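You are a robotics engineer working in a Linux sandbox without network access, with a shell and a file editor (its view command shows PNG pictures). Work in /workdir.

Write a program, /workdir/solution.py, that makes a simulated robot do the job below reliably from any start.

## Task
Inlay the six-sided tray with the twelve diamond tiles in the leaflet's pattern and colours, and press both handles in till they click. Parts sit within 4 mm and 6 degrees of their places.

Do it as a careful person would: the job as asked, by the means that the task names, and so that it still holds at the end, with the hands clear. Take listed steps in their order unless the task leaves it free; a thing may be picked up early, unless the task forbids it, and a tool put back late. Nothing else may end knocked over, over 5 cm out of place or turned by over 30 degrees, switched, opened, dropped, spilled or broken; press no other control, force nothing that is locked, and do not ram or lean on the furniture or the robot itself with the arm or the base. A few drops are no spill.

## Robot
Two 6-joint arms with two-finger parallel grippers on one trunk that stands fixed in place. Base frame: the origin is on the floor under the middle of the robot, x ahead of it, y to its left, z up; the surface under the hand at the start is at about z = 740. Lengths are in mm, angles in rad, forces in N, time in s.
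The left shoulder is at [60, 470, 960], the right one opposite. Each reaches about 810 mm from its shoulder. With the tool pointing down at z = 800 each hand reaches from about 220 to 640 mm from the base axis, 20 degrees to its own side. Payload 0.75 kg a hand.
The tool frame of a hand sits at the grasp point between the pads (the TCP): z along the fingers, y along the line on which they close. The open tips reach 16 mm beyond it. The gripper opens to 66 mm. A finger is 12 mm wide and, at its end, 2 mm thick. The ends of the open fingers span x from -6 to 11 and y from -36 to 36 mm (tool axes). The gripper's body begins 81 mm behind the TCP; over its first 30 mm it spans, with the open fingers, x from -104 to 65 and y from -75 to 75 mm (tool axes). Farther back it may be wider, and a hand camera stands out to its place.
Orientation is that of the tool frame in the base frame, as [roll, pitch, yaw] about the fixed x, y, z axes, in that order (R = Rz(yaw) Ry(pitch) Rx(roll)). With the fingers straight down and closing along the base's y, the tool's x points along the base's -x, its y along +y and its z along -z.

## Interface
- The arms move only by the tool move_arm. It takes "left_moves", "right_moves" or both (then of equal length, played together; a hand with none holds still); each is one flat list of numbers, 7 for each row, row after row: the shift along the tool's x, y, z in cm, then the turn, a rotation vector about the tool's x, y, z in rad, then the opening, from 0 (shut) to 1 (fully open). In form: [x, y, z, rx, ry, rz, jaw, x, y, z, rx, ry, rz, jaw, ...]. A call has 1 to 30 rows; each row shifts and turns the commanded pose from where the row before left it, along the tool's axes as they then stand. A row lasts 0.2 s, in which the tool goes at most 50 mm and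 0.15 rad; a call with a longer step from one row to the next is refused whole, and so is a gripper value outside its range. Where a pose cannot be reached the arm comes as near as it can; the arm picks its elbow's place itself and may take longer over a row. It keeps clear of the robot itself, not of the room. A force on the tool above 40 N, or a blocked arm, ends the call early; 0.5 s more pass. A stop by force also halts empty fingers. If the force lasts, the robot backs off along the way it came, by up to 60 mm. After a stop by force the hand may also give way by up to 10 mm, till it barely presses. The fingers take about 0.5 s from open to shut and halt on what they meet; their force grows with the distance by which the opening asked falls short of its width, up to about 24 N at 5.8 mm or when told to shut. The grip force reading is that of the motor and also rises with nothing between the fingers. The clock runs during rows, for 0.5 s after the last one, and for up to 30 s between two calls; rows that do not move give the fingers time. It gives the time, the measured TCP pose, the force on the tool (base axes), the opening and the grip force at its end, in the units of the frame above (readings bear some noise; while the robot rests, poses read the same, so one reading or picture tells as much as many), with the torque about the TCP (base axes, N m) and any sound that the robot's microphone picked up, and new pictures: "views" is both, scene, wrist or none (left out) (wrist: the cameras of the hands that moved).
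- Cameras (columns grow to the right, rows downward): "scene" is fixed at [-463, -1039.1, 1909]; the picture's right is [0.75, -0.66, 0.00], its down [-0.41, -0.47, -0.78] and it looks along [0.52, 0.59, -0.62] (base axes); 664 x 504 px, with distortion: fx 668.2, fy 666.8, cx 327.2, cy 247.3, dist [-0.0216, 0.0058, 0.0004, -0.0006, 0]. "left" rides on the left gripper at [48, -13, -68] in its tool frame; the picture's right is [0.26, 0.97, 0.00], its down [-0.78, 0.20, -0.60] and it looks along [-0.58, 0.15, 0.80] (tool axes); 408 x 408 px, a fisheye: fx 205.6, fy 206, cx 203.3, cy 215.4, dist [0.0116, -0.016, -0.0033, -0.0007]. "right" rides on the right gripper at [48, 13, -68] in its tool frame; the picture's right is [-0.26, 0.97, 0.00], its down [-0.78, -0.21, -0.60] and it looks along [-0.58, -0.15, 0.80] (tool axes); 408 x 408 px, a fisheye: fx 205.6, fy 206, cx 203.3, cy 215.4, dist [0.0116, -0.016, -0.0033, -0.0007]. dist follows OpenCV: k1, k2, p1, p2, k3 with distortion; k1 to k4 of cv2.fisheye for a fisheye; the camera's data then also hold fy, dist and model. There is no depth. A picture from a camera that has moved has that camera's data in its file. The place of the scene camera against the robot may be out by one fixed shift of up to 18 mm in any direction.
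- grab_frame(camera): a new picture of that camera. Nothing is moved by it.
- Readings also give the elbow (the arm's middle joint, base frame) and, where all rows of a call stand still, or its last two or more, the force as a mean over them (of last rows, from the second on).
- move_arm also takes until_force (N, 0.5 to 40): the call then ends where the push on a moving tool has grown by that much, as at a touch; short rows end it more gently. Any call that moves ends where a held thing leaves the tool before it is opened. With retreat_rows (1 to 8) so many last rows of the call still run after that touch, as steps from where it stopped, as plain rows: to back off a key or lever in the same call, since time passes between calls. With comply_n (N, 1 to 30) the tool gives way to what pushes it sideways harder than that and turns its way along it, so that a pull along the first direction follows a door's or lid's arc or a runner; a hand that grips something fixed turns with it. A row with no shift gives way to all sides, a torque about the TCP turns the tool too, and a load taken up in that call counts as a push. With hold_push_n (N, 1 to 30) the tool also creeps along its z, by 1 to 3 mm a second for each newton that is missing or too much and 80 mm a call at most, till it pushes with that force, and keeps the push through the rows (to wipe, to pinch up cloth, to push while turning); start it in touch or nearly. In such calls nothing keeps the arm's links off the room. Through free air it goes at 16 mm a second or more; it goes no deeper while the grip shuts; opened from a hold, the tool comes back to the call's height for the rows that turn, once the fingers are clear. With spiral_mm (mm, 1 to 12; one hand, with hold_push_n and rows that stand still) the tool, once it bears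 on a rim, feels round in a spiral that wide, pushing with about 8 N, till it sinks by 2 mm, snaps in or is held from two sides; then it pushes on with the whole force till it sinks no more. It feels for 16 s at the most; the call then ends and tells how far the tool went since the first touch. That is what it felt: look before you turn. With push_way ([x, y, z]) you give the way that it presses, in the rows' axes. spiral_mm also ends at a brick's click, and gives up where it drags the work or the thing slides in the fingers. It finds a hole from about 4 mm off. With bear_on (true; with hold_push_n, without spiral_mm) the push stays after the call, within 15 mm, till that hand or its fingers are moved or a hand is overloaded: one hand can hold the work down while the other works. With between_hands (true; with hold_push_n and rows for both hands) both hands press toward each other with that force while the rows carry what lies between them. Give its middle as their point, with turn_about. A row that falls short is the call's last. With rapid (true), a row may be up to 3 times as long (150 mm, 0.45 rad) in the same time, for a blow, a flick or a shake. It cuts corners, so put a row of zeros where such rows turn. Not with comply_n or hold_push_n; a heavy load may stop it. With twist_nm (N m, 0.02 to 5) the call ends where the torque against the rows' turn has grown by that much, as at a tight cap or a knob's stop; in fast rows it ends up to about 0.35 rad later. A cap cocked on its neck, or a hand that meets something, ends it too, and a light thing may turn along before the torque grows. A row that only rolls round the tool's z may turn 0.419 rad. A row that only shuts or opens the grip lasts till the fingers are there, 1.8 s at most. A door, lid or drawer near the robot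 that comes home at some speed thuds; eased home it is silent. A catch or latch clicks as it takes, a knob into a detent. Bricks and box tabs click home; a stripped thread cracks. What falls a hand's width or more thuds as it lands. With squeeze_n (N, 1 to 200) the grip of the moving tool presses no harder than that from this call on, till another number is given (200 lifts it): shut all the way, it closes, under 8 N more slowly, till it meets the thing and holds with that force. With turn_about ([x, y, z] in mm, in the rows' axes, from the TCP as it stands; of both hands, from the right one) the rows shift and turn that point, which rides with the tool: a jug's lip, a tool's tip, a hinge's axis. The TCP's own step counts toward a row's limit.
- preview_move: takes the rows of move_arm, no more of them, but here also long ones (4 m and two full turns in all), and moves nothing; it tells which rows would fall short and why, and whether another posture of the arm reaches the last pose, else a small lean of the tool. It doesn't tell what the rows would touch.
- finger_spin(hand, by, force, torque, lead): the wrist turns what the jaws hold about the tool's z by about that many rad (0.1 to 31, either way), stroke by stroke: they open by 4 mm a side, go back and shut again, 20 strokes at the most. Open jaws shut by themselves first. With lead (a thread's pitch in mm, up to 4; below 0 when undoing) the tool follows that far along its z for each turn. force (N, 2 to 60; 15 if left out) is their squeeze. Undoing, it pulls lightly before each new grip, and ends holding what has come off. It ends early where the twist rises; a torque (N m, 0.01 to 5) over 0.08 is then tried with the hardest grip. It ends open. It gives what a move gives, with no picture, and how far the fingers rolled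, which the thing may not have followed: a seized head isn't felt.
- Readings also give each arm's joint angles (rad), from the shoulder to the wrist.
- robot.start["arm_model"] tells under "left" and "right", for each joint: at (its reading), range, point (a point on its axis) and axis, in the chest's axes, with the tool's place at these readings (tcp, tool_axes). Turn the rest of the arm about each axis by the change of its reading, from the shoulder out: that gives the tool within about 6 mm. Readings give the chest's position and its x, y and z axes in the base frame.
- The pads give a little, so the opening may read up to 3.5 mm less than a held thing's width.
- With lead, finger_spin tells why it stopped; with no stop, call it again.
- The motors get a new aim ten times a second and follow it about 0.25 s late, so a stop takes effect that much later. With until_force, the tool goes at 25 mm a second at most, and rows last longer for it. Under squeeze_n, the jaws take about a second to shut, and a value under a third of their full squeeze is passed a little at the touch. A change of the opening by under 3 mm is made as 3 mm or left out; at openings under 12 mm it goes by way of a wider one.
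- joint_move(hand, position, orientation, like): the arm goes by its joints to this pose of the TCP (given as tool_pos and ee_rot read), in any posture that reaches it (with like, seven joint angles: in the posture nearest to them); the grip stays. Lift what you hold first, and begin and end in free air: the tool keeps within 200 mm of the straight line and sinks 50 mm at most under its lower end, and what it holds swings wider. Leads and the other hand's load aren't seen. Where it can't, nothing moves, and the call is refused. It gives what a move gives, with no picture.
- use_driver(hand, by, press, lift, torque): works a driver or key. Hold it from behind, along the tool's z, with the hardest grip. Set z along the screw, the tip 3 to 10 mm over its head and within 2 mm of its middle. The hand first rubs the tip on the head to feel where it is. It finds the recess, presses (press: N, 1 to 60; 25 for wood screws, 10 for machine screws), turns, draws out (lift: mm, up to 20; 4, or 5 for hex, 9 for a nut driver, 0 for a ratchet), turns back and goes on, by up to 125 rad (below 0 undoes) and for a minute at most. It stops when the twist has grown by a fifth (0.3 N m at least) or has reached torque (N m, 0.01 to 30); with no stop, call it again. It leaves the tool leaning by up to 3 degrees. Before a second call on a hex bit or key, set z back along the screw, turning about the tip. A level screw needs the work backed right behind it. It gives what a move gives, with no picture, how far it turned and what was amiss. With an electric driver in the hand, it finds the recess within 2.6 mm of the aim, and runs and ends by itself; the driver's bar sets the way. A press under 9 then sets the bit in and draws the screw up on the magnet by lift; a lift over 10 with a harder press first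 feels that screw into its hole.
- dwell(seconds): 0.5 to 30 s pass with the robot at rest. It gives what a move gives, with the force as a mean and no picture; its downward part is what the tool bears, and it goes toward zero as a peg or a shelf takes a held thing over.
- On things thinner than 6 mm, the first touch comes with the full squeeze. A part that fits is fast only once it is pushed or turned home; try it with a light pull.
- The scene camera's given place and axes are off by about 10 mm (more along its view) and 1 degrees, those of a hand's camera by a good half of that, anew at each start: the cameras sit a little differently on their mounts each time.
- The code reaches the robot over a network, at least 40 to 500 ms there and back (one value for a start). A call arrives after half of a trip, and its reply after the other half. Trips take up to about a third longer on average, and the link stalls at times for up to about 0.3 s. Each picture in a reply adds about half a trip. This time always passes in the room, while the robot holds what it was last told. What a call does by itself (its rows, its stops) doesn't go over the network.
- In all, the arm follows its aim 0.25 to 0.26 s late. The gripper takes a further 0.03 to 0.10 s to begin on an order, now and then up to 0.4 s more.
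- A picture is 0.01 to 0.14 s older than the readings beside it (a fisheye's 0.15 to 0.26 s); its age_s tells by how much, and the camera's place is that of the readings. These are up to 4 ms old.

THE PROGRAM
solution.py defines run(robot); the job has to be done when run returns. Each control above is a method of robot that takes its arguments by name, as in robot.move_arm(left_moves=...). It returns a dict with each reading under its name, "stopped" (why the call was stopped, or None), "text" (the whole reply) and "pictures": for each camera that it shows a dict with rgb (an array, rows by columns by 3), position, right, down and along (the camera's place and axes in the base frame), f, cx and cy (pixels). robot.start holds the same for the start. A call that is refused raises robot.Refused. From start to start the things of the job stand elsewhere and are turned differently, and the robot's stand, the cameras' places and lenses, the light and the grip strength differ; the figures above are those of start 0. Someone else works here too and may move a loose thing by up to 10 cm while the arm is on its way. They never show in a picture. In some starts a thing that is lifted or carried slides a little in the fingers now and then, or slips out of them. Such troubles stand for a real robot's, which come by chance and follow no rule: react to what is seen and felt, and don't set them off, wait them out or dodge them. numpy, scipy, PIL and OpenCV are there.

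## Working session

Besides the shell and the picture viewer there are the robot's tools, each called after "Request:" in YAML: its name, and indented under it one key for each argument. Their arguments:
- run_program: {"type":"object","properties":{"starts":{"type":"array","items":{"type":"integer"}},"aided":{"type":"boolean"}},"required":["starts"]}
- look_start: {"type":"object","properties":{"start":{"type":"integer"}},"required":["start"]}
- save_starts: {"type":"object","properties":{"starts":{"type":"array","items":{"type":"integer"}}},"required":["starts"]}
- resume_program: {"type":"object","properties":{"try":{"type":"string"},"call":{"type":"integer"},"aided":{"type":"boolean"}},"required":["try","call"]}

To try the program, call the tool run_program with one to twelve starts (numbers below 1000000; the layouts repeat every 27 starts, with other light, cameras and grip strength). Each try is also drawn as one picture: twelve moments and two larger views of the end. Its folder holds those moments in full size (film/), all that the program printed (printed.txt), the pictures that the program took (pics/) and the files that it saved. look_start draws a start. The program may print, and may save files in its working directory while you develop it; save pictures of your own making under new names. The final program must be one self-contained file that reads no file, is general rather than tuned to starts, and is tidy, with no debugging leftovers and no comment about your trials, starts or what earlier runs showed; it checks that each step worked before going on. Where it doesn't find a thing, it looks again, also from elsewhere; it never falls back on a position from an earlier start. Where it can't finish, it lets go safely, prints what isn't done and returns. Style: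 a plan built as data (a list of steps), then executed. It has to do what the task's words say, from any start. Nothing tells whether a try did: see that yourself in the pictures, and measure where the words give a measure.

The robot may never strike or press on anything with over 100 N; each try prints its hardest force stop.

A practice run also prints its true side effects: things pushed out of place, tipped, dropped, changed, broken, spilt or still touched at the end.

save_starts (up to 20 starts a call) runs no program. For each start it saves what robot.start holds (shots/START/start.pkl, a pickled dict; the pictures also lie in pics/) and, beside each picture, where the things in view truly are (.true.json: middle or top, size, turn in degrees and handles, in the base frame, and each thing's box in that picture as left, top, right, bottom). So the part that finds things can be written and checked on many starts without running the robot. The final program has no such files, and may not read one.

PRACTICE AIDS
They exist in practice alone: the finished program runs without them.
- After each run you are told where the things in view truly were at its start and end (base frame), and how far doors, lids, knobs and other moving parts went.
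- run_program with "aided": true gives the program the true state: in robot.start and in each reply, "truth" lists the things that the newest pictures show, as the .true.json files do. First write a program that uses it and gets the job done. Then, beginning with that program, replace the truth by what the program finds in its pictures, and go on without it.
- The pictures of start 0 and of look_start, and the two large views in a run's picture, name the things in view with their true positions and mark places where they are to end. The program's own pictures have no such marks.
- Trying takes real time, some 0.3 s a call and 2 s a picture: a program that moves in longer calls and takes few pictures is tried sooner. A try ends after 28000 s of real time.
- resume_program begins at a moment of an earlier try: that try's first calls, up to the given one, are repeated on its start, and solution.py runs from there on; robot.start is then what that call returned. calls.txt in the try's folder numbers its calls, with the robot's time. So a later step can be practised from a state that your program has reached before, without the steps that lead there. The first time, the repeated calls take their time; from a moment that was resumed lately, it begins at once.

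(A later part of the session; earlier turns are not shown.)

View /workdir/runs/047_start219/film.png

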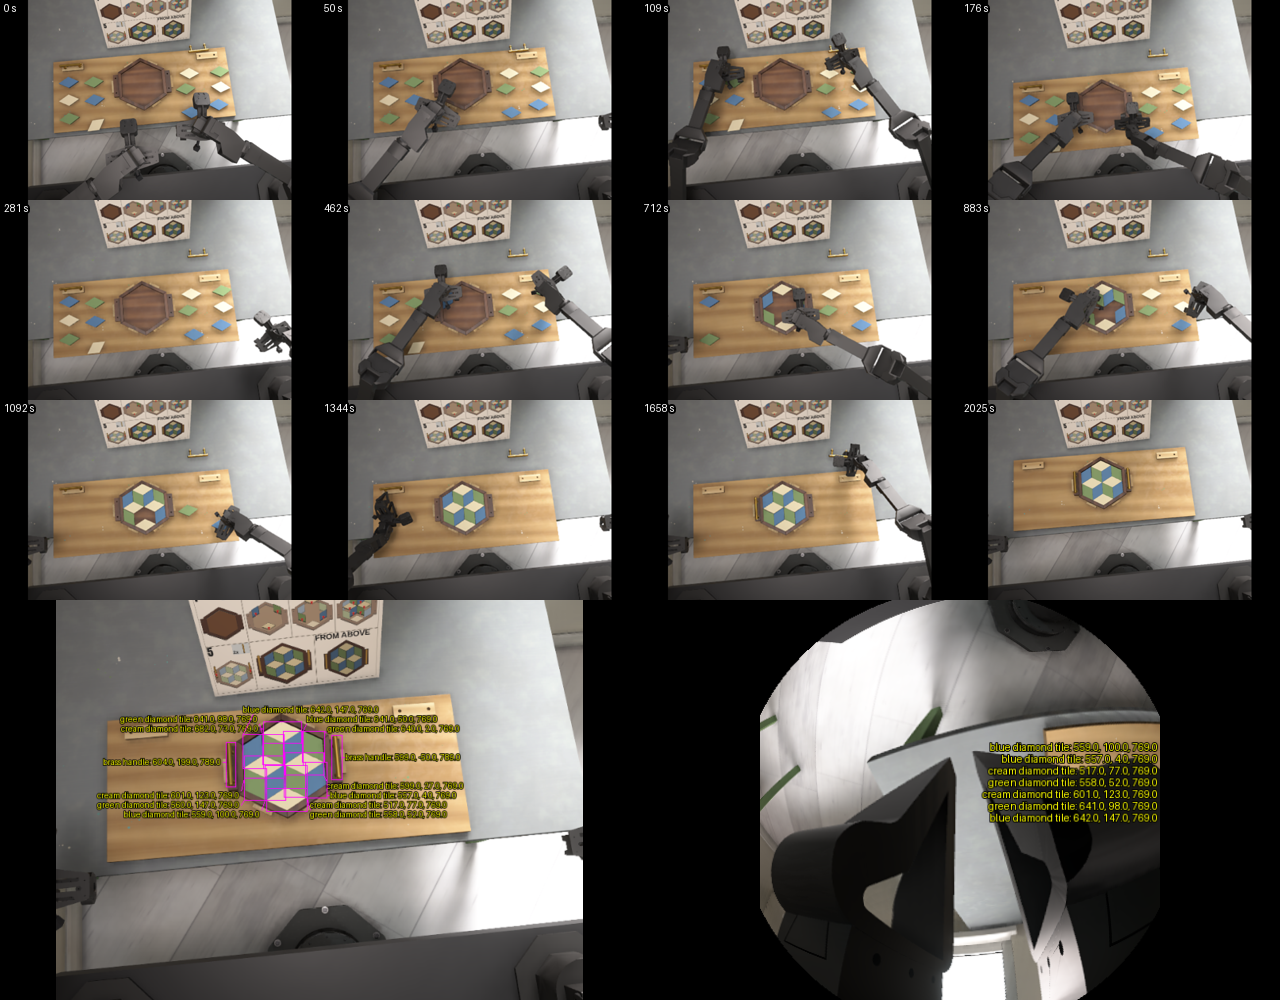

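Request:
run_program:
  starts: [224,225,226,227,228,229,230,231,232,233,234,235]

```text
start 224: the program ran to its end; ended at 6267 s after 2518 calls; force stops 0; side effects: inlay blue3 on the floor; picture: runs/048_start224/film.png
truly, at the start (base frame, mm): cream diamond tile middle [422.0, 341.0, 761.0], turned 74.0 degrees; cream diamond tile middle [661.0, -122.0, 761.0], turned 162.0 degrees; cream diamond tile middle [548.0, 427.0, 761.0], turned -88.0 degrees; cream diamond tile middle [540.0, -275.0, 761.0], turned 83.0 degrees; green diamond tile middle [538.0, -157.0, 761.0], turned -95.0 degrees; green diamond tile middle [626.0, 307.0, 761.0], turned -88.0 degrees; green diamond tile middle [648.0, -246.0, 761.0], turned -147.0 degrees; green diamond tile middle [443.0, 473.0, 761.0], turned -52.0 degrees; blue diamond tile middle [656.0, 498.0, 761.0], turned 87.0 degrees; blue diamond tile middle [434.0, -156.0, 761.0], turned 164.0 degrees; blue diamond tile middle [538.0, 307.0, 761.0], turned -86.0 degrees; blue diamond tile middle [430.0, -283.0, 761.0], turned -121.0 degrees; brass handle middle [680.0, 292.0, 762.0], turned 176.0 degrees; brass handle middle [757.0, -264.0, 756.0], turned 3.0 degrees; inlay carrying board middle [575.0, 75.0, 753.0], turned -90.0 degrees; six-sided tray middle [595.0, 75.0, 765.0], turned -90.0 degrees
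truly, at the end (base frame, mm): cream diamond tile middle [682.0, 84.0, 769.0], turned -89.0 degrees; cream diamond tile middle [598.0, 130.0, 769.0], turned 91.0 degrees; cream diamond tile middle [516.0, 80.0, 769.0], turned 91.0 degrees; cream diamond tile middle [601.0, 34.0, 769.0], turned -89.0 degrees; green diamond tile middle [643.0, 11.0, 769.0], turned -149.0 degrees; green diamond tile middle [640.0, 107.0, 769.0], turned -149.0 degrees; green diamond tile middle [558.0, 57.0, 769.0], turned -148.0 degrees; green diamond tile middle [556.0, 153.0, 769.0], turned 31.0 degrees; blue diamond tile middle [560.0, 8.0, 769.0], turned -29.0 degrees; blue diamond tile middle [641.0, 59.0, 769.0], turned 151.0 degrees; blue diamond tile middle [638.0, 156.0, 769.0], turned -29.0 degrees; blue diamond tile middle [248.0, -150.0, 6.0], turned 78.0 degrees; brass handle middle [598.0, 207.0, 789.0], turned 91.0 degrees; brass handle middle [604.0, -42.0, 789.0], turned -89.0 degrees
lue part can be brought to its place
find the loose things again: not found: blue tile
see that all the tiles lie in their places: no blue part can be brought to its place
find the loose things again: not found: blue tile
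see that all the tiles lie in their places: no blue part can be brought to its place
find the loose things again: not found: blue tile
see that all the tiles lie in their places: no blue part can be brought to its place
find the loose things again: not found: blue tile
see that all the tiles lie in their places: no blue part can be brought to its place
find the loose things again: not found: blue tile
see that all the tiles lie in their places: no blue part can be brought to its place
find the loose things again: not found: blue tile
see that all the tiles lie in their places: no blue part can be brought to its place
find the loose things again: not found: blue tile
press the left handle in: the handle has turned too far in the fingers
find the loose things again: not found: blue tile
press the left handle in: the handle has turned too far in the fingers
find the loose things again: not found: blue tile
see that the tiles still lie in their places: no blue part can be brought to its place
find the loose things again: not found: blue tile
see that the tiles still lie in their places: no blue part can be brought to its place
find the loose things again: not found: blue tile
see that the tiles still lie in their places: no blue part can be brought to its place
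find the loose things again: not found: blue tile
see that the tiles still lie in their places: no blue part can be brought to its place
find the loose things again: not found: blue tile
see that the tiles still lie in their places: no blue part can be brought to its place
find the loose things again: not found: blue tile
see that the tiles still lie in their places: no blue part can be brought to its place
find the loose things again: not found: blue tile
see that the tiles still lie in their places: no blue part can be brought to its place
find the loose things again: not found: blue tile
see that the tiles still lie in their places: no blue part can be brought to its place
find the loose things again: not found: blue tile
see that the tiles still lie in their places: no blue part can be brought to its place
find the loose things again: not found: blue tile
Not done: lay the tile at 150 degrees; see that all the tiles lie in their places; see that the tiles still lie in their places

start 225: the program ran to its end; ended at 1517 s after 688 calls; force stops 0; side effects: none; picture: runs/048_start225/film.png
truly, at the start (base frame, mm): cream diamond tile middle [309.0, 265.0, 761.0], turned -69.0 degrees; cream diamond tile middle [540.0, -144.0, 761.0], turned 153.0 degrees; cream diamond tile middle [448.0, 427.0, 761.0], turned -88.0 degrees; cream diamond tile middle [448.0, -277.0, 761.0], turned -93.0 degrees; green diamond tile middle [438.0, -157.0, 761.0], turned -95.0 degrees; green diamond tile middle [526.0, 307.0, 761.0], turned -88.0 degrees; green diamond tile middle [536.0, -277.0, 761.0], turned -93.0 degrees; green diamond tile middle [324.0, 468.0, 761.0], turned 33.0 degrees; blue diamond tile middle [550.0, 470.0, 761.0],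 turned -25.0 degrees; blue diamond tile middle [350.0, -157.0, 761.0], turned -93.0 degrees; blue diamond tile middle [438.0, 307.0, 761.0], turned -86.0 degrees; blue diamond tile middle [355.0, -326.0, 761.0], turned -112.0 degrees; brass handle middle [621.0, 323.0, 762.0], turned -87.0 degrees; brass handle middle [631.0, -300.0, 762.0], turned -40.0 degrees; six-sided tray middle [495.0, 75.0, 765.0], turned -90.0 degrees; inlay carrying board middle [475.0, 75.0, 753.0], turned -90.0 degrees
truly, at the end (base frame, mm): cream diamond tile middle [579.0, 74.0, 769.0], turned 90.0 degrees; cream diamond tile middle [495.0, 26.0, 769.0], turned 90.0 degrees; cream diamond tile middle [409.0, 75.0, 769.0], turned 90.0 degrees; cream diamond tile middle [495.0, 123.0, 769.0], turned -90.0 degrees; green diamond tile middle [536.0, 1.0, 769.0], turned -150.0 degrees; green diamond tile middle [452.0, 148.0, 769.0], turned -150.0 degrees; green diamond tile middle [453.0, 50.0, 769.0], turned 30.0 degrees; green diamond tile middle [537.0, 98.0, 769.0], turned -150.0 degrees; blue diamond tile middle [537.0, 148.0, 769.0], turned -30.0 degrees; blue diamond tile middle [536.0, 51.0, 769.0], turned -30.0 degrees; blue diamond tile middle [451.0, 1.0, 769.0], turned 150.0 degrees; blue diamond tile middle [452.0, 100.0, 769.0], turned 150.0 degrees; brass handle middle [495.0, 199.0, 789.0], turned 90.0 degrees; brass handle middle [494.0, -50.0, 789.0], turned -90.0 degrees
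press the right handle in: the handle has turned too far in the fingers
Done.

start 226: the program ran to its end; ended at 1062 s after 486 calls; force stops 0; side effects: none; picture: runs/048_start226/film.png
truly, at the start (base frame, mm): cream diamond tile middle [316.0, 170.0, 761.0], turned -81.0 degrees; cream diamond tile middle [526.0, -257.0, 761.0], turned -95.0 degrees; cream diamond tile middle [448.0, 327.0, 761.0], turned -88.0 degrees; cream diamond tile middle [457.0, -419.0, 761.0], turned -83.0 degrees; green diamond tile middle [438.0, -257.0, 761.0], turned -95.0 degrees; green diamond tile middle [601.0, 199.0, 761.0], turned 177.0 degrees; green diamond tile middle [536.0, -377.0, 761.0], turned -93.0 degrees; green diamond tile middle [342.0, 295.0, 761.0], turned 12.0 degrees; blue diamond tile middle [542.0, 347.0, 761.0], turned -85.0 degrees; blue diamond tile middle [340.0, -215.0, 761.0], turned 16.0 degrees; blue diamond tile middle [312.0, 46.0, 761.0], turned -80.0 degrees; blue diamond tile middle [326.0, -400.0, 761.0], turned -154.0 degrees; brass handle middle [654.0, 350.0, 755.0], turned -58.0 degrees; brass handle middle [610.0, -355.0, 781.0], turned 0.0 degrees; six-sided tray middle [495.0, -25.0, 765.0], turned -90.0 degrees; inlay carrying board middle [475.0, -25.0, 753.0], turned -90.0 degrees
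truly, at the end (base frame, mm): cream diamond tile middle [580.0, -24.0, 769.0], turned -90.0 degrees; cream diamond tile middle [496.0, -73.0, 769.0], turned 90.0 degrees; cream diamond tile middle [496.0, 25.0, 769.0], turned 90.0 degrees; cream diamond tile middle [411.0, -24.0, 769.0], turned 90.0 degrees; green diamond tile middle [538.0, -98.0, 769.0], turned 30.0 degrees; green diamond tile middle [454.0, -49.0, 769.0], turned -151.0 degrees; green diamond tile middle [538.0, 0.0, 769.0], turned 30.0 degrees; green diamond tile middle [453.0, 49.0, 769.0], turned 30.0 degrees; blue diamond tile middle [538.0, 49.0, 769.0], turned 150.0 degrees; blue diamond tile middle [453.0, -97.0, 769.0], turned 150.0 degrees; blue diamond tile middle [454.0, 1.0, 769.0], turned -30.0 degrees; blue diamond tile middle [538.0, -49.0, 769.0], turned -30.0 degrees; brass handle middle [495.0, 100.0, 789.0], turned 90.0 degrees; brass handle middle [495.0, -149.0, 789.0], turned 90.0 degrees
Done.

start 227: the program ran to its end; ended at 1437 s after 618 calls; force stops 0; side effects: none; picture: runs/048_start227/film.png
truly, at the start (base frame, mm): cream diamond tile middle [350.0, 307.0, 761.0], turned -86.0 degrees; cream diamond tile middle [547.0, -132.0, 761.0], turned 101.0 degrees; cream diamond tile middle [450.0, 453.0, 761.0], turned 81.0 degrees; cream diamond tile middle [448.0, -277.0, 761.0], turned -93.0 degrees; green diamond tile middle [438.0, -157.0, 761.0], turned -95.0 degrees; green diamond tile middle [541.0, 278.0, 761.0], turned -102.0 degrees; green diamond tile middle [527.0, -291.0, 761.0], turned 100.0 degrees; green diamond tile middle [360.0, 427.0, 761.0], turned -86.0 degrees; blue diamond tile middle [559.0, 462.0, 761.0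], turned -102.0 degrees; blue diamond tile middle [314.0, -156.0, 761.0], turned -52.0 degrees; blue diamond tile middle [438.0, 307.0, 761.0], turned -86.0 degrees; blue diamond tile middle [332.0, -322.0, 761.0], turned -70.0 degrees; brass handle middle [680.0, 374.0, 747.0], turned -177.0 degrees; brass handle middle [661.0, -283.0, 753.0], turned 0.0 degrees; six-sided tray middle [495.0, 75.0, 765.0], turned -90.0 degrees; inlay carrying board middle [475.0, 75.0, 753.0], turned -90.0 degrees
truly, at the end (base frame, mm): cream diamond tile middle [580.0, 75.0, 769.0], turned 90.0 degrees; cream diamond tile middle [496.0, 25.0, 769.0], turned 90.0 degrees; cream diamond tile middle [411.0, 74.0, 769.0], turned -90.0 degrees; cream diamond tile middle [496.0, 124.0, 769.0], turned 90.0 degrees; green diamond tile middle [453.0, 49.0, 769.0], turned -150.0 degrees; green diamond tile middle [453.0, 148.0, 769.0], turned -150.0 degrees; green diamond tile middle [538.0, 1.0, 769.0], turned -150.0 degrees; green diamond tile middle [538.0, 99.0, 769.0], turned 31.0 degrees; blue diamond tile middle [537.0, 148.0, 769.0], turned 150.0 degrees; blue diamond tile middle [538.0, 52.0, 769.0], turned -29.0 degrees; blue diamond tile middle [453.0, 1.0, 769.0], turned -30.0 degrees; blue diamond tile middle [454.0, 100.0, 769.0], turned 150.0 degrees; brass handle middle [495.0, 199.0, 789.0], turned 90.0 degrees; brass handle middle [496.0, -50.0, 789.0], turned -90.0 degrees
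press the left handle in: a move was stopped: stopped in row 23 (left hand): the held thing left the tool; the commanded pose is now the measured one
press the right handle in: a move was stopped: stopped in row 4 (right hand): the held thing left the tool; the commanded pose is now the measured one
Done.

start 228: the program ran to its end; ended at 8256 s after 3604 calls; force stops 3, the hardest at 51 N; side effects: inlay blue3 on the floor; picture: runs/048_start228/film.png
truly, at the start (base frame, mm): cream diamond tile middle [326.0, 369.0, 761.0], turned -71.0 degrees; cream diamond tile middle [526.0, -157.0, 761.0], turned -95.0 degrees; cream diamond tile middle [455.0, 469.0, 761.0], turned -100.0 degrees; cream diamond tile middle [452.0, -342.0, 761.0], turned 88.0 degrees; green diamond tile middle [438.0, -157.0, 761.0], turned -95.0 degrees; green diamond tile middle [526.0, 307.0, 761.0], turned -88.0 degrees; green diamond tile middle [536.0, -277.0, 761.0], turned -93.0 degrees; green diamond tile middle [343.0, 495.0, 761.0], turned -155.0 degrees; blue diamond tile middle [549.0, 423.0, 761.0], turned 116.0 degrees; blue diamond tile middle [309.0, -149.0, 761.0], turned 59.0 degrees; blue diamond tile middle [438.0, 307.0, 761.0], turned -86.0 degrees; blue diamond tile middle [363.0, -340.0, 761.0], turned -76.0 degrees; brass handle middle [656.0, 398.0, 756.0], turned 0.0 degrees; brass handle middle [637.0, -209.0, 778.0], turned 3.0 degrees; six-sided tray middle [495.0, 75.0, 765.0], turned -90.0 degrees; inlay carrying board middle [475.0, 75.0, 753.0], turned -90.0 degrees
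truly, at the end (base frame, mm): cream diamond tile middle [326.0, 369.0, 761.0], turned -71.0 degrees; cream diamond tile middle [526.0, -157.0, 761.0], turned -95.0 degrees; cream diamond tile middle [455.0, 469.0, 761.0], turned -100.0 degrees; cream diamond tile middle [452.0, -342.0, 761.0], turned 88.0 degrees; green diamond tile middle [438.0, -157.0, 761.0], turned -95.0 degrees; green diamond tile middle [526.0, 307.0, 761.0], turned -88.0 degrees; green diamond tile middle [536.0, -277.0, 761.0], turned -93.0 degrees; green diamond tile middle [343.0, 495.0, 761.0], turned -155.0 degrees; blue diamond tile middle [557.0, 373.0, 761.0], turned 114.0 degrees; blue diamond tile middle [309.0, -149.0, 761.0], turned 59.0 degrees; blue diamond tile middle [438.0, 307.0, 761.0], turned -86.0 degrees; brass handle middle [656.0, 398.0, 756.0], turned 0.0 degrees; brass handle middle [637.0, -209.0, 778.0], turned 3.0 degrees; six-sided tray middle [495.0, 75.0, 765.0], turned -90.0 degrees; inlay carrying board middle [475.0, 75.0, 753.0], turned -90.0 degrees; tray leaflet middle [776.0, 98.0, 873.0], turned -92.0 degrees
ds: a pose is beyond the right arm's reach
empty the hands: a pose is beyond the right arm's reach
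find the loose things again: a pose is beyond the right arm's reach
take the hands clear: a pose is beyond the right arm's reach
empty the hands: a pose is beyond the right arm's reach
empty the hands: a pose is beyond the right arm's reach
empty the hands: a pose is beyond the right arm's reach
find the loose things again: a pose is beyond the right arm's reach
take the hands clear: a pose is beyond the right arm's reach
empty the hands: a pose is beyond the right arm's reach
empty the hands: a pose is beyond the right arm's reach
empty the hands: a pose is beyond the right arm's reach
find the loose things again: a pose is beyond the right arm's reach
take the hands clear: a pose is beyond the right arm's reach
empty the hands: a pose is beyond the right arm's reach
empty the hands: a pose is beyond the right arm's reach
empty the hands: a pose is beyond the right arm's reach
find the loose things again: a pose is beyond the right arm's reach
take the hands clear: a pose is beyond the right arm's reach
empty the hands: a pose is beyond the right arm's reach
empty the hands: a pose is beyond the right arm's reach
empty the hands: a pose is beyond the right arm's reach
find the loose things again: a pose is beyond the right arm's reach
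take the hands clear: a pose is beyond the right arm's reach
empty the hands: a pose is beyond the right arm's reach
empty the hands: a pose is beyond the right arm's reach
empty the hands: a pose is beyond the right arm's reach
find the loose things again: a pose is beyond the right arm's reach
take the hands clear: a pose is beyond the right arm's reach
empty the hands: a pose is beyond the right arm's reach
empty the hands: a pose is beyond the right arm's reach
empty the hands: a pose is beyond the right arm's reach
find the loose things again: a pose is beyond the right arm's reach
Not done: find the tiles and the handles; lay the tile at 60 degrees; lay the tile at -60 degrees; lay the tile at 180 degrees; lay the tile at 0 degrees; lay the tile at 120 degrees; lay the tile at -120 degrees; lay the tile at 30 degrees; lay the tile at -30 degrees; lay the tile at 90 degrees; lay the tile at -90 degrees; lay the tile at 150 degrees; lay the tile at -150 degrees; see that all the tiles lie in their places; press the left handle in; press the right handle in; see that the tiles still lie in their places; take the hands clear

start 229: the program ran to its end; ended at 1155 s after 550 calls; force stops 0; side effects: none; picture: runs/048_start229/film.png
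truly, at the start (base frame, mm): cream diamond tile middle [350.0, 307.0, 761.0], turned -86.0 degrees; cream diamond tile middle [558.0, -193.0, 761.0], turned -105.0 degrees; cream diamond tile middle [448.0, 427.0, 761.0], turned -88.0 degrees; cream diamond tile middle [448.0, -277.0, 761.0], turned -93.0 degrees; green diamond tile middle [438.0, -157.0, 761.0], turned -95.0 degrees; green diamond tile middle [541.0, 336.0, 761.0], turned -85.0 degrees; green diamond tile middle [543.0, -357.0, 761.0], turned 97.0 degrees; green diamond tile middle [328.0, 483.0, 761.0], turned -114.0 degrees; blue diamond tile middle [560.0, 489.0, 761.0], turned 89.0 degrees; blue diamond tile middle [350.0, -157.0, 761.0], turned -93.0 degrees; blue diamond tile middle [438.0, 307.0, 761.0], turned -86.0 degrees; blue diamond tile middle [360.0, -277.0, 761.0], turned -95.0 degrees; brass handle middle [659.0, 374.0, 757.0], turned 0.0 degrees; brass handle middle [713.0, -263.0, 747.0], turned 7.0 degrees; six-sided tray middle [495.0, 75.0, 765.0], turned -90.0 degrees; inlay carrying board middle [475.0, 75.0, 753.0], turned -90.0 degrees
truly, at the end (base frame, mm): cream diamond tile middle [579.0, 75.0, 769.0], turned 90.0 degrees; cream diamond tile middle [496.0, 27.0, 769.0], turned -90.0 degrees; cream diamond tile middle [410.0, 76.0, 769.0], turned 90.0 degrees; cream diamond tile middle [496.0, 124.0, 769.0], turned 90.0 degrees; green diamond tile middle [537.0, 3.0, 769.0], turned -150.0 degrees; green diamond tile middle [452.0, 149.0, 769.0], turned -150.0 degrees; green diamond tile middle [452.0, 51.0, 769.0], turned -150.0 degrees; green diamond tile middle [538.0, 100.0, 769.0], turned 30.0 degrees; blue diamond tile middle [453.0, 2.0, 769.0], turned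 -30.0 degrees; blue diamond tile middle [537.0, 51.0, 769.0], turned -29.0 degrees; blue diamond tile middle [537.0, 149.0, 769.0], turned -30.0 degrees; blue diamond tile middle [454.0, 101.0, 769.0], turned -30.0 degrees; brass handle middle [494.0, 200.0, 789.0], turned 90.0 degrees; brass handle middle [495.0, -49.0, 789.0], turned 90.0 degrees
Done.

start 230: the program ran to its end; ended at 1296 s after 639 calls; force stops 0; side effects: none; picture: runs/048_start230/film.png
truly, at the start (base frame, mm): cream diamond tile middle [307.0, 197.0, 761.0], turned -57.0 degrees; cream diamond tile middle [526.0, -257.0, 761.0], turned -95.0 degrees; cream diamond tile middle [448.0, 327.0, 761.0], turned -88.0 degrees; cream diamond tile middle [448.0, -377.0, 761.0], turned -93.0 degrees; green diamond tile middle [438.0, -257.0, 761.0], turned -95.0 degrees; green diamond tile middle [526.0, 207.0, 761.0], turned -88.0 degrees; green diamond tile middle [536.0, -377.0, 761.0], turned -93.0 degrees; green diamond tile middle [341.0, 325.0, 761.0], turned 174.0 degrees; blue diamond tile middle [536.0, 327.0, 761.0], turned -88.0 degrees; blue diamond tile middle [350.0, -257.0, 761.0], turned -93.0 degrees; blue diamond tile middle [438.0, 207.0, 761.0], turned -86.0 degrees; blue diamond tile middle [350.0, -464.0, 758.0], turned 38.0 degrees; brass handle middle [679.0, 383.0, 747.0], turned 176.0 degrees; brass handle middle [658.0, -317.0, 758.0], turned 7.0 degrees; six-sided tray middle [495.0, -25.0, 765.0], turned -90.0 degrees; inlay carrying board middle [475.0, -25.0, 753.0], turned -90.0 degrees
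truly, at the end (base frame, mm): cream diamond tile middle [494.0, -74.0, 769.0], turned 89.0 degrees; cream diamond tile middle [579.0, -25.0, 769.0], turned -90.0 degrees; cream diamond tile middle [496.0, 23.0, 769.0], turned 90.0 degrees; cream diamond tile middle [409.0, -24.0, 769.0], turned 90.0 degrees; green diamond tile middle [536.0, -99.0, 769.0], turned 30.0 degrees; green diamond tile middle [452.0, 49.0, 769.0], turned 30.0 degrees; green diamond tile middle [537.0, -1.0, 769.0], turned 30.0 degrees; green diamond tile middle [451.0, -49.0, 769.0], turned -149.0 degrees; blue diamond tile middle [452.0, 0.0, 769.0], turned 150.0 degrees; blue diamond tile middle [452.0, -98.0, 769.0], turned 150.0 degrees; blue diamond tile middle [537.0, 48.0, 769.0], turned -30.0 degrees; blue diamond tile middle [537.0, -49.0, 769.0], turned 150.0 degrees; brass handle middle [495.0, 99.0, 789.0], turned 90.0 degrees; brass handle middle [493.0, -149.0, 789.0], turned -91.0 degrees
press the left handle in: a move was stopped: stopped in row 24 (left hand): the held thing left the tool; the commanded pose is now the measured one
Done.

start 231: the program ran to its end; ended at 1282 s after 588 calls; force stops 0; side effects: none; picture: runs/048_start231/film.png
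truly, at the start (base frame, mm): cream diamond tile middle [350.0, 307.0, 761.0], turned -86.0 degrees; cream diamond tile middle [460.0, -371.0, 755.0], turned -177.0 degrees; cream diamond tile middle [441.0, 465.0, 761.0], turned -96.0 degrees; cream diamond tile middle [306.0, -180.0, 761.0], turned 118.0 degrees; green diamond tile middle [438.0, -157.0, 761.0], turned -95.0 degrees; green diamond tile middle [526.0, 290.0, 761.0], turned 109.0 degrees; green diamond tile middle [580.0, -342.0, 761.0], turned -27.0 degrees; green diamond tile middle [330.0, 421.0, 761.0], turned 84.0 degrees; blue diamond tile middle [534.0, 500.0, 761.0], turned -62.0 degrees; blue diamond tile middle [557.0, -172.0, 761.0], turned -87.0 degrees; blue diamond tile middle [438.0, 307.0, 761.0], turned -86.0 degrees; blue diamond tile middle [330.0, -321.0, 761.0], turned 48.0 degrees; brass handle middle [667.0, 372.0, 754.0], turned -3.0 degrees; brass handle middle [645.0, -212.0, 758.0], turned -68.0 degrees; six-sided tray middle [495.0, 75.0, 765.0], turned -90.0 degrees; inlay carrying board middle [475.0, 75.0, 753.0], turned -90.0 degrees
truly, at the end (base frame, mm): cream diamond tile middle [580.0, 75.0, 769.0], turned 90.0 degrees; cream diamond tile middle [497.0, 27.0, 769.0], turned 90.0 degrees; cream diamond tile middle [411.0, 76.0, 769.0], turned 89.0 degrees; cream diamond tile middle [496.0, 124.0, 769.0], turned 89.0 degrees; green diamond tile middle [537.0, 2.0, 769.0], turned -150.0 degrees; green diamond tile middle [455.0, 149.0, 769.0], turned -150.0 degrees; green diamond tile middle [452.0, 51.0, 769.0], turned 30.0 degrees; green diamond tile middle [538.0, 100.0, 769.0], turned -151.0 degrees; blue diamond tile middle [538.0, 148.0, 769.0],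 turned 149.0 degrees; blue diamond tile middle [453.0, 100.0, 769.0], turned -30.0 degrees; blue diamond tile middle [452.0, 2.0, 769.0], turned -30.0 degrees; blue diamond tile middle [538.0, 52.0, 769.0], turned 150.0 degrees; brass handle middle [496.0, 200.0, 789.0], turned 89.0 degrees; brass handle middle [494.0, -49.0, 789.0], turned -90.0 degrees
Done.

start 232: the program ran to its end; ended at 1495 s after 636 calls; force stops 0; side effects: none; picture: runs/048_start232/film.png
truly, at the start (base frame, mm): cream diamond tile middle [350.0, 307.0, 761.0], turned -86.0 degrees; cream diamond tile middle [561.0, -110.0, 761.0], turned -173.0 degrees; cream diamond tile middle [448.0, 427.0, 761.0], turned -88.0 degrees; cream diamond tile middle [448.0, -277.0, 761.0], turned -93.0 degrees; green diamond tile middle [438.0, -157.0, 761.0], turned -95.0 degrees; green diamond tile middle [312.0, 185.0, 761.0], turned 79.0 degrees; green diamond tile middle [536.0, -277.0, 761.0], turned -93.0 degrees; green diamond tile middle [309.0, 431.0, 761.0], turned 56.0 degrees; blue diamond tile middle [646.0, 494.0, 761.0], turned -138.0 degrees; blue diamond tile middle [350.0, -157.0, 761.0], turned -93.0 degrees; blue diamond tile middle [447.0, 305.0, 761.0], turned 169.0 degrees; blue diamond tile middle [360.0, -277.0, 761.0], turned -95.0 degrees; brass handle middle [677.0, 372.0, 747.0], turned 179.0 degrees; brass handle middle [436.0, -367.0, 753.0], turned -91.0 degrees; six-sided tray middle [495.0, 75.0, 765.0], turned -90.0 degrees; inlay carrying board middle [475.0, 75.0, 753.0], turned -90.0 degrees
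truly, at the end (base frame, mm): cream diamond tile middle [580.0, 75.0, 769.0], turned 90.0 degrees; cream diamond tile middle [496.0, 27.0, 769.0], turned -90.0 degrees; cream diamond tile middle [411.0, 76.0, 769.0], turned 90.0 degrees; cream diamond tile middle [497.0, 125.0, 769.0], turned 90.0 degrees; green diamond tile middle [537.0, 2.0, 769.0], turned -150.0 degrees; green diamond tile middle [453.0, 149.0, 769.0], turned -150.0 degrees; green diamond tile middle [453.0, 53.0, 769.0], turned 30.0 degrees; green diamond tile middle [538.0, 100.0, 769.0], turned -150.0 degrees; blue diamond tile middle [453.0, 2.0, 769.0], turned 150.0 degrees; blue diamond tile middle [538.0, 51.0, 769.0], turned 149.0 degrees; blue diamond tile middle [538.0, 149.0, 769.0], turned -30.0 degrees; blue diamond tile middle [454.0, 101.0, 769.0], turned -29.0 degrees; brass handle middle [496.0, 200.0, 789.0], turned 90.0 degrees; brass handle middle [495.0, -49.0, 789.0], turned -90.0 degrees
press the left handle in: the handle has turned too far in the fingers
Done.

start 233: the program ran to its end; ended at 1698 s after 756 calls; force stops 0; side effects: none; picture: runs/048_start233/film.png
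truly, at the start (base frame, mm): cream diamond tile middle [310.0, 94.0, 761.0], turned -79.0 degrees; cream diamond tile middle [526.0, -307.0, 761.0], turned -95.0 degrees; cream diamond tile middle [448.0, 277.0, 761.0], turned -88.0 degrees; cream diamond tile middle [448.0, -427.0, 761.0], turned -93.0 degrees; green diamond tile middle [438.0, -307.0, 761.0], turned -95.0 degrees; green diamond tile middle [526.0, 157.0, 761.0], turned -88.0 degrees; green diamond tile middle [536.0, -427.0, 761.0], turned -93.0 degrees; green diamond tile middle [318.0, 219.0, 761.0], turned -101.0 degrees; blue diamond tile middle [536.0, 277.0, 761.0], turned -88.0 degrees; blue diamond tile middle [326.0, -296.0, 761.0], turned 45.0 degrees; blue diamond tile middle [428.0, 144.0, 761.0], turned 114.0 degrees; blue diamond tile middle [355.0, -491.0, 761.0], turned 77.0 degrees; brass handle middle [691.0, 207.0, 747.0], turned 171.0 degrees; brass handle middle [660.0, -369.0, 756.0], turned 8.0 degrees; six-sided tray middle [495.0, -75.0, 765.0], turned -90.0 degrees; inlay carrying board middle [475.0, -75.0, 753.0], turned -90.0 degrees
truly, at the end (base frame, mm): cream diamond tile middle [494.0, -26.0, 769.0], turned -89.0 degrees; cream diamond tile middle [409.0, -75.0, 769.0], turned -90.0 degrees; cream diamond tile middle [495.0, -124.0, 769.0], turned 90.0 degrees; cream diamond tile middle [578.0, -74.0, 769.0], turned 91.0 degrees; green diamond tile middle [451.0, -2.0, 769.0], turned -150.0 degrees; green diamond tile middle [453.0, -99.0, 769.0], turned -149.0 degrees; green diamond tile middle [537.0, -147.0, 769.0], turned 30.0 degrees; green diamond tile middle [536.0, -50.0, 769.0], turned 31.0 degrees; blue diamond tile middle [452.0, -49.0,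 769.0], turned 150.0 degrees; blue diamond tile middle [452.0, -148.0, 769.0], turned 150.0 degrees; blue diamond tile middle [535.0, -1.0, 769.0], turned 150.0 degrees; blue diamond tile middle [537.0, -98.0, 769.0], turned -29.0 degrees; brass handle middle [493.0, 50.0, 789.0], turned 90.0 degrees; brass handle middle [495.0, -199.0, 789.0], turned -89.0 degrees
lay the tile at 60 degrees: a move was stopped: stopped in row 13 (left hand): the held thing left the tool; the commanded pose is now the measured one
lay the tile at -90 degrees: a move was stopped: stopped in row 10 (left hand): the held thing left the tool; the commanded pose is now the measured one
press the right handle in: a move was stopped: stopped in row 6 (right hand): the held thing left the tool; the commanded pose is now the measured one
Done.

start 234: the program ran to its end; ended at 1138 s after 560 calls; force stops 0; side effects: none; picture: runs/048_start234/film.png
truly, at the start (base frame, mm): cream diamond tile middle [333.0, 200.0, 761.0], turned 85.0 degrees; cream diamond tile middle [564.0, -235.0, 761.0], turned -34.0 degrees; cream diamond tile middle [448.0, 327.0, 761.0], turned -88.0 degrees; cream diamond tile middle [448.0, -377.0, 761.0], turned -93.0 degrees; green diamond tile middle [438.0, -257.0, 761.0], turned -95.0 degrees; green diamond tile middle [536.0, 161.0, 761.0], turned 175.0 degrees; green diamond tile middle [536.0, -377.0, 761.0], turned -93.0 degrees; green diamond tile middle [315.0, 392.0, 761.0], turned 87.0 degrees; blue diamond tile middle [536.0, 327.0, 761.0], turned -88.0 degrees; blue diamond tile middle [350.0, -257.0, 761.0], turned -93.0 degrees; blue diamond tile middle [438.0, 207.0, 761.0], turned -86.0 degrees; blue diamond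 tile middle [360.0, -377.0, 761.0], turned -95.0 degrees; brass handle middle [657.0, 305.0, 756.0], turned 1.0 degrees; brass handle middle [634.0, -404.0, 761.0], turned 69.0 degrees; six-sided tray middle [495.0, -25.0, 765.0], turned -90.0 degrees; inlay carrying board middle [475.0, -25.0, 753.0], turned -90.0 degrees
truly, at the end (base frame, mm): cream diamond tile middle [496.0, -73.0, 769.0], turned -90.0 degrees; cream diamond tile middle [580.0, -25.0, 769.0], turned 90.0 degrees; cream diamond tile middle [495.0, 24.0, 769.0], turned 90.0 degrees; cream diamond tile middle [411.0, -24.0, 769.0], turned 89.0 degrees; green diamond tile middle [537.0, -99.0, 769.0], turned 30.0 degrees; green diamond tile middle [454.0, 49.0, 769.0], turned -150.0 degrees; green diamond tile middle [539.0, -1.0, 769.0], turned 30.0 degrees; green diamond tile middle [453.0, -48.0, 769.0], turned 29.0 degrees; blue diamond tile middle [453.0, 1.0, 769.0], turned -30.0 degrees; blue diamond tile middle [453.0, -98.0, 769.0], turned -30.0 degrees; blue diamond tile middle [538.0, 48.0, 769.0], turned -30.0 degrees; blue diamond tile middle [539.0, -49.0, 769.0], turned 150.0 degrees; brass handle middle [496.0, 99.0, 789.0], turned 90.0 degrees; brass handle middle [495.0, -149.0, 789.0], turned -91.0 degrees
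Done.

start 235: the program ran to its end; ended at 1410 s after 691 calls; force stops 0; side effects: none; picture: runs/048_start235/film.png
truly, at the start (base frame, mm): cream diamond tile middle [334.0, 207.0, 761.0], turned 169.0 degrees; cream diamond tile middle [526.0, -257.0, 761.0], turned -95.0 degrees; cream diamond tile middle [448.0, 327.0, 761.0], turned -88.0 degrees; cream diamond tile middle [448.0, -377.0, 761.0], turned -93.0 degrees; green diamond tile middle [438.0, -257.0, 761.0], turned -95.0 degrees; green diamond tile middle [526.0, 207.0, 761.0], turned -88.0 degrees; green diamond tile middle [536.0, -377.0, 761.0], turned -93.0 degrees; green diamond tile middle [353.0, 404.0, 761.0], turned 107.0 degrees; blue diamond tile middle [547.0, 372.0, 761.0], turned 125.0 degrees; blue diamond tile middle [350.0, -257.0, 761.0], turned -93.0 degrees; blue diamond tile middle [438.0, 207.0, 761.0], turned -86.0 degrees; blue diamond tile middle [339.0, -400.0, 761.0], turned -58.0 degrees; brass handle middle [692.0, 329.0, 747.0], turned 180.0 degrees; brass handle middle [524.0, -461.0, 756.0], turned -90.0 degrees; six-sided tray middle [495.0, -25.0, 765.0], turned -90.0 degrees; inlay carrying board middle [475.0, -25.0, 753.0], turned -90.0 degrees
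truly, at the end (base frame, mm): cream diamond tile middle [496.0, 24.0, 769.0], turned -90.0 degrees; cream diamond tile middle [580.0, -25.0, 769.0], turned -90.0 degrees; cream diamond tile middle [494.0, -74.0, 769.0], turned 90.0 degrees; cream diamond tile middle [410.0, -24.0, 769.0], turned 90.0 degrees; green diamond tile middle [538.0, -98.0, 769.0], turned -150.0 degrees; green diamond tile middle [453.0, 49.0, 769.0], turned 30.0 degrees; green diamond tile middle [538.0, -1.0, 769.0], turned 30.0 degrees; green diamond tile middle [452.0, -49.0, 769.0], turned 29.0 degrees; blue diamond tile middle [454.0, 1.0, 769.0], turned 150.0 degrees; blue diamond tile middle [453.0, -98.0, 769.0], turned -30.0 degrees; blue diamond tile middle [538.0, 48.0, 769.0], turned -30.0 degrees; blue diamond tile middle [538.0, -48.0, 769.0], turned 150.0 degrees; brass handle middle [495.0, 100.0, 789.0], turned 90.0 degrees; brass handle middle [495.0, -149.0, 789.0], turned -91.0 degrees
press the right handle in: the handle has turned too far in the fingers
Done.
```

View /workdir/runs/048_start228/film.png

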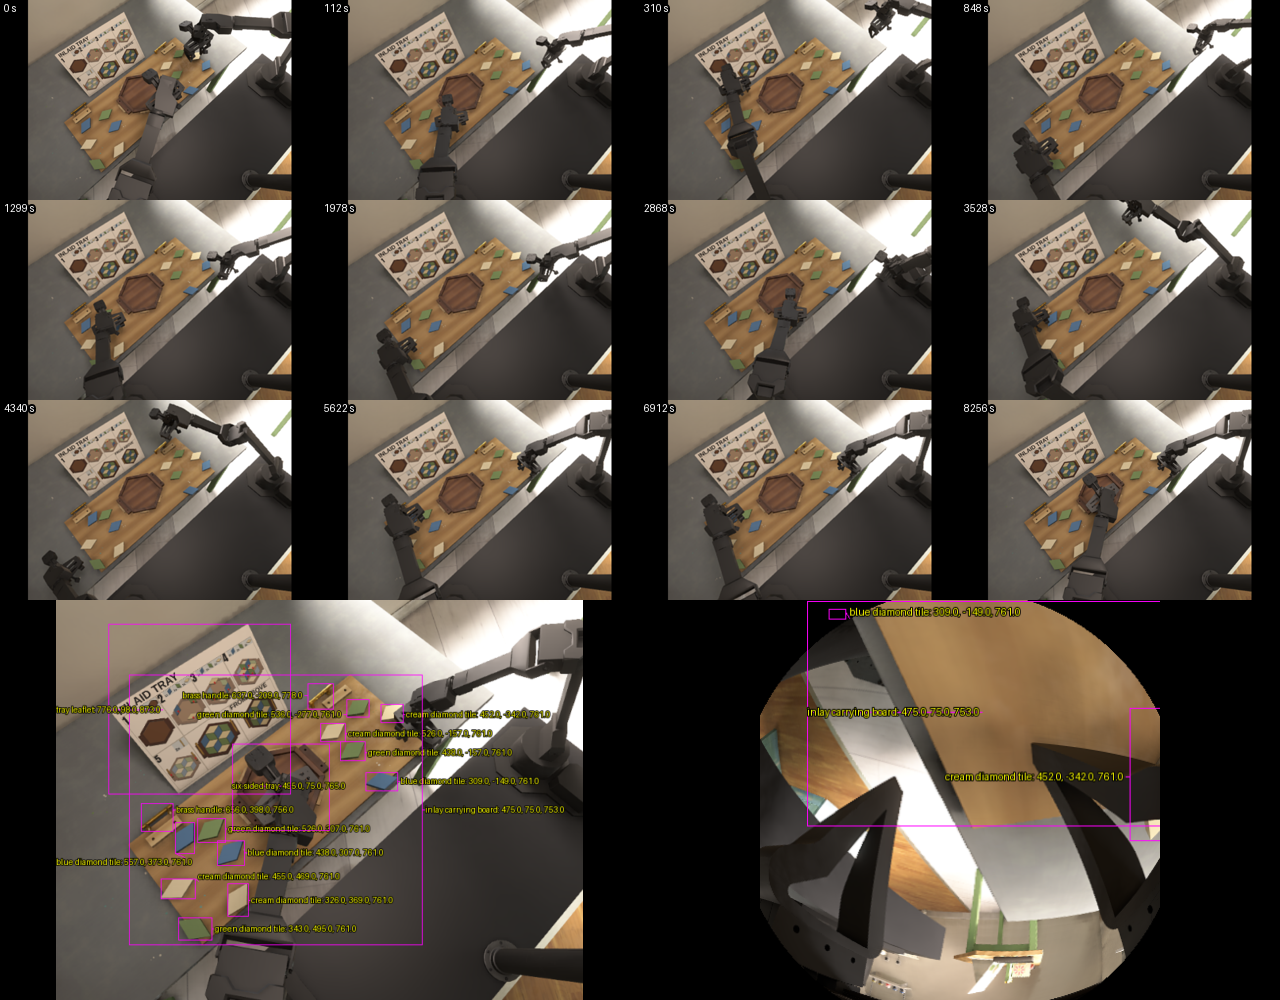

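View /workdir/runs/048_start224/film.png

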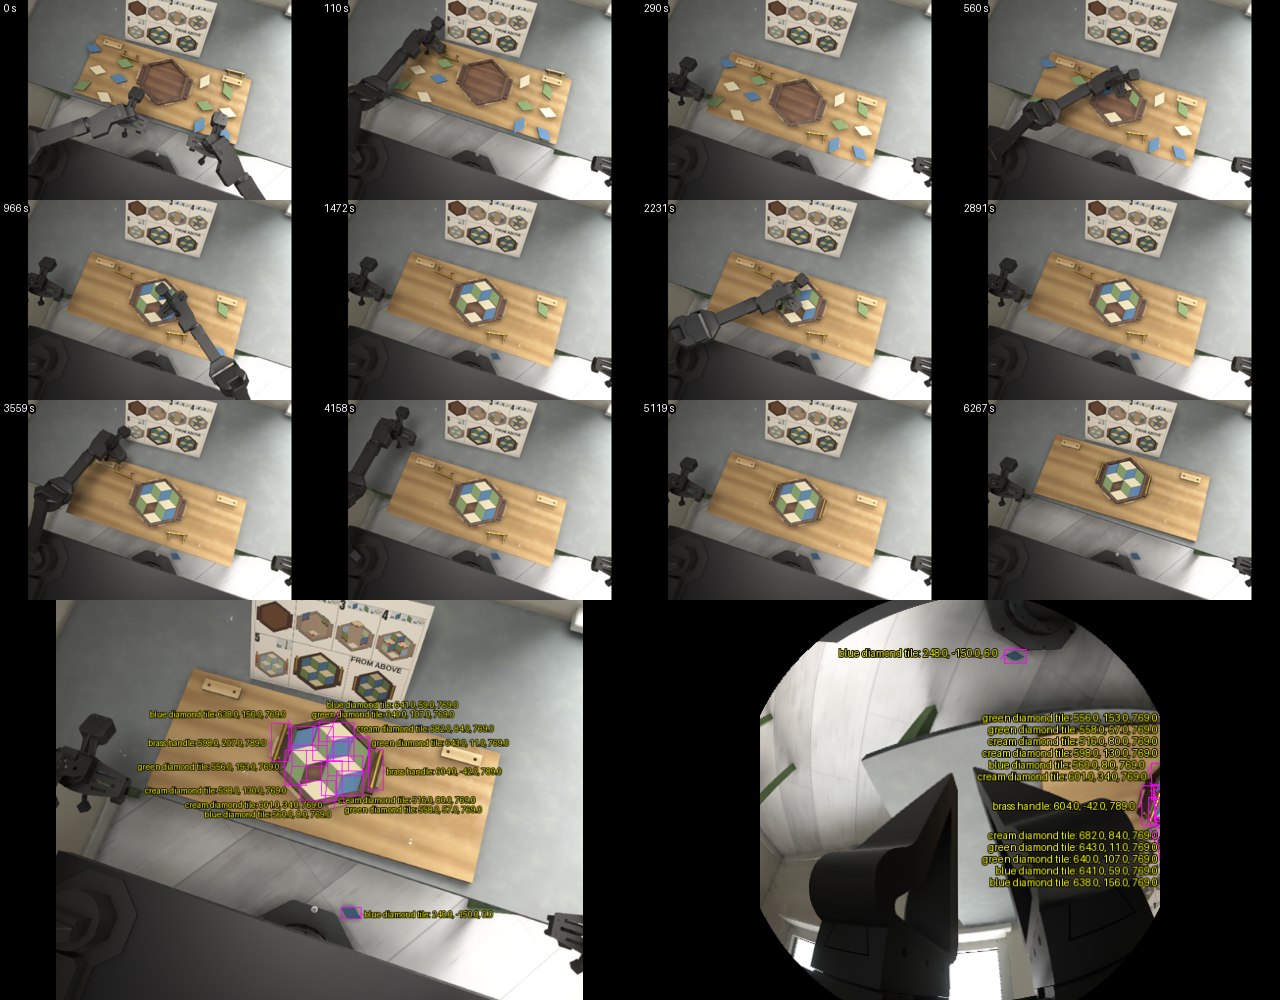

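```bash
cd /workdir; head -20 runs/048_start228/printed.txt; echo; head -12 runs/048_start224/printed.txt; ls runs/048_start228 | head; ls src; wc -l src/*.py; ls *.py *.sh 2>/dev/null | tr '\n' ' '
```

```text
find the tiles and the handles: not found: blue tile, blue tile, cream tile, cream tile, handle
find the loose things again: not found: blue tile, blue tile, cream tile, cream tile, handle, handle
find the tiles and the handles: not found: blue tile, blue tile, cream tile, cream tile
find the loose things again: not found: blue tile, blue tile, cream tile, cream tile, handle, handle
find the tiles and the handles: not found: blue tile, blue tile, cream tile, cream tile, handle
find the loose things again: not found: blue tile, blue tile, cream tile, cream tile, handle, handle
find the tiles and the handles: not found: blue tile, blue tile, cream tile, cream tile, handle, handle
find the loose things again: not found: blue tile, blue tile, cream tile, cream tile, handle
find the tiles and the handles: not found: blue tile, blue tile, cream tile, cream tile, handle
find the loose things again: not found: blue tile, blue tile, cream tile, cream tile, handle, handle
find the tiles and the handles: not found: blue tile, blue tile, blue tile, blue tile, green tile, green tile, cream tile, cream tile, cream tile, cream tile, handle
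find the loose things again: not found: blue tile, blue tile, blue tile, blue tile, green tile, green tile, cream tile, cream tile, cream tile, cream tile, handle
find the tiles and the handles: not found: blue tile, blue tile, blue tile, blue tile, green tile, cream tile, cream tile, cream tile, cream tile, handle
find the loose things again: not found: blue tile, blue tile, blue tile, blue tile, green tile, cream tile, cream tile, cream tile, handle, handle
find the tiles and the handles: not found: blue tile, blue tile, blue tile, blue tile, green tile, cream tile, cream tile, cream tile, handle
find the loose things again: not found: blue tile, blue tile, blue tile, cream tile, cream tile, handle, handle
find the tiles and the handles: not found: blue tile, blue tile, blue tile, blue tile, green tile, green tile, cream tile, cream tile, cream tile, cream tile, handle
find the loose things again: not found: blue tile, blue tile, blue tile, blue tile, green tile, green tile, cream tile, cream tile, cream tile, cream tile, handle
lay the tile at 60 degrees: no blue part can be brought to its place
find the loose things again: a move was stopped: stopped in row 28 (right hand): the force on the tool passed its limit at 44 N (the readings are from after the stop) (hand on the other arm); the commanded pose is now the measured one

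lay the tile at 150 degrees: a blue tile has gone from its place
find the loose things again: not found: blue tile
lay the tile at 150 degrees: no blue part can be brought to its place
find the loose things again: not found: blue tile
lay the tile at 150 degrees: no blue part can be brought to its place
find the loose things again: not found: blue tile
lay the tile at 150 degrees: no blue part can be brought to its place
find the loose things again: not found: blue tile
lay the tile at 150 degrees: no blue part can be brought to its place
find the loose things again: not found: blue tile
lay the tile at 150 degrees: no blue part can be brought to its place
find the loose things again: not found: blue tile
calls.txt
film
film.png
pics
printed.txt
solution.py
a_geom.py
b_kin.py
c_shapes.py
d_vision.py
e_arm.py
f_find.py
g_bench.py
h_plan.py
i_job.py
   115 src/a_geom.py
    56 src/b_kin.py
   325 src/c_shapes.py
   224 src/d_vision.py
   294 src/e_arm.py
   307 src/f_find.py
   346 src/g_bench.py
   220 src/h_plan.py
   571 src/i_job.py
  2458 total
an1.py an2.py an3.py an4.py an5.py an6.py an7.py an8.py build.sh collect.py core.py core_old.py data.py dbg.py dev.py devsolution.py ed.py exp_handle.py fake.py final_035.py final_040.py fix1.py fix2.py fix3.py fix4.py fix5.py fix6.py lib.py m1.py mont.py plot.py rv.py show.py show_old.py solution.py st.py t1.py t10.py t11.py t12.py t13.py t14.py t15.py t16.py t17.py t18.py t19.py t2.py t20.py t21.py t22.py t23.py t24.py t25.py t26.py t27.py t28.py t29.py t3.py t30.py t31.py t32.py t33.py t34.py t35.py t4.py t5.py t6.py t7.py t8.py t9.py tidy1.py tr.py tr2.py vw.py z.py zoom.py 
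```

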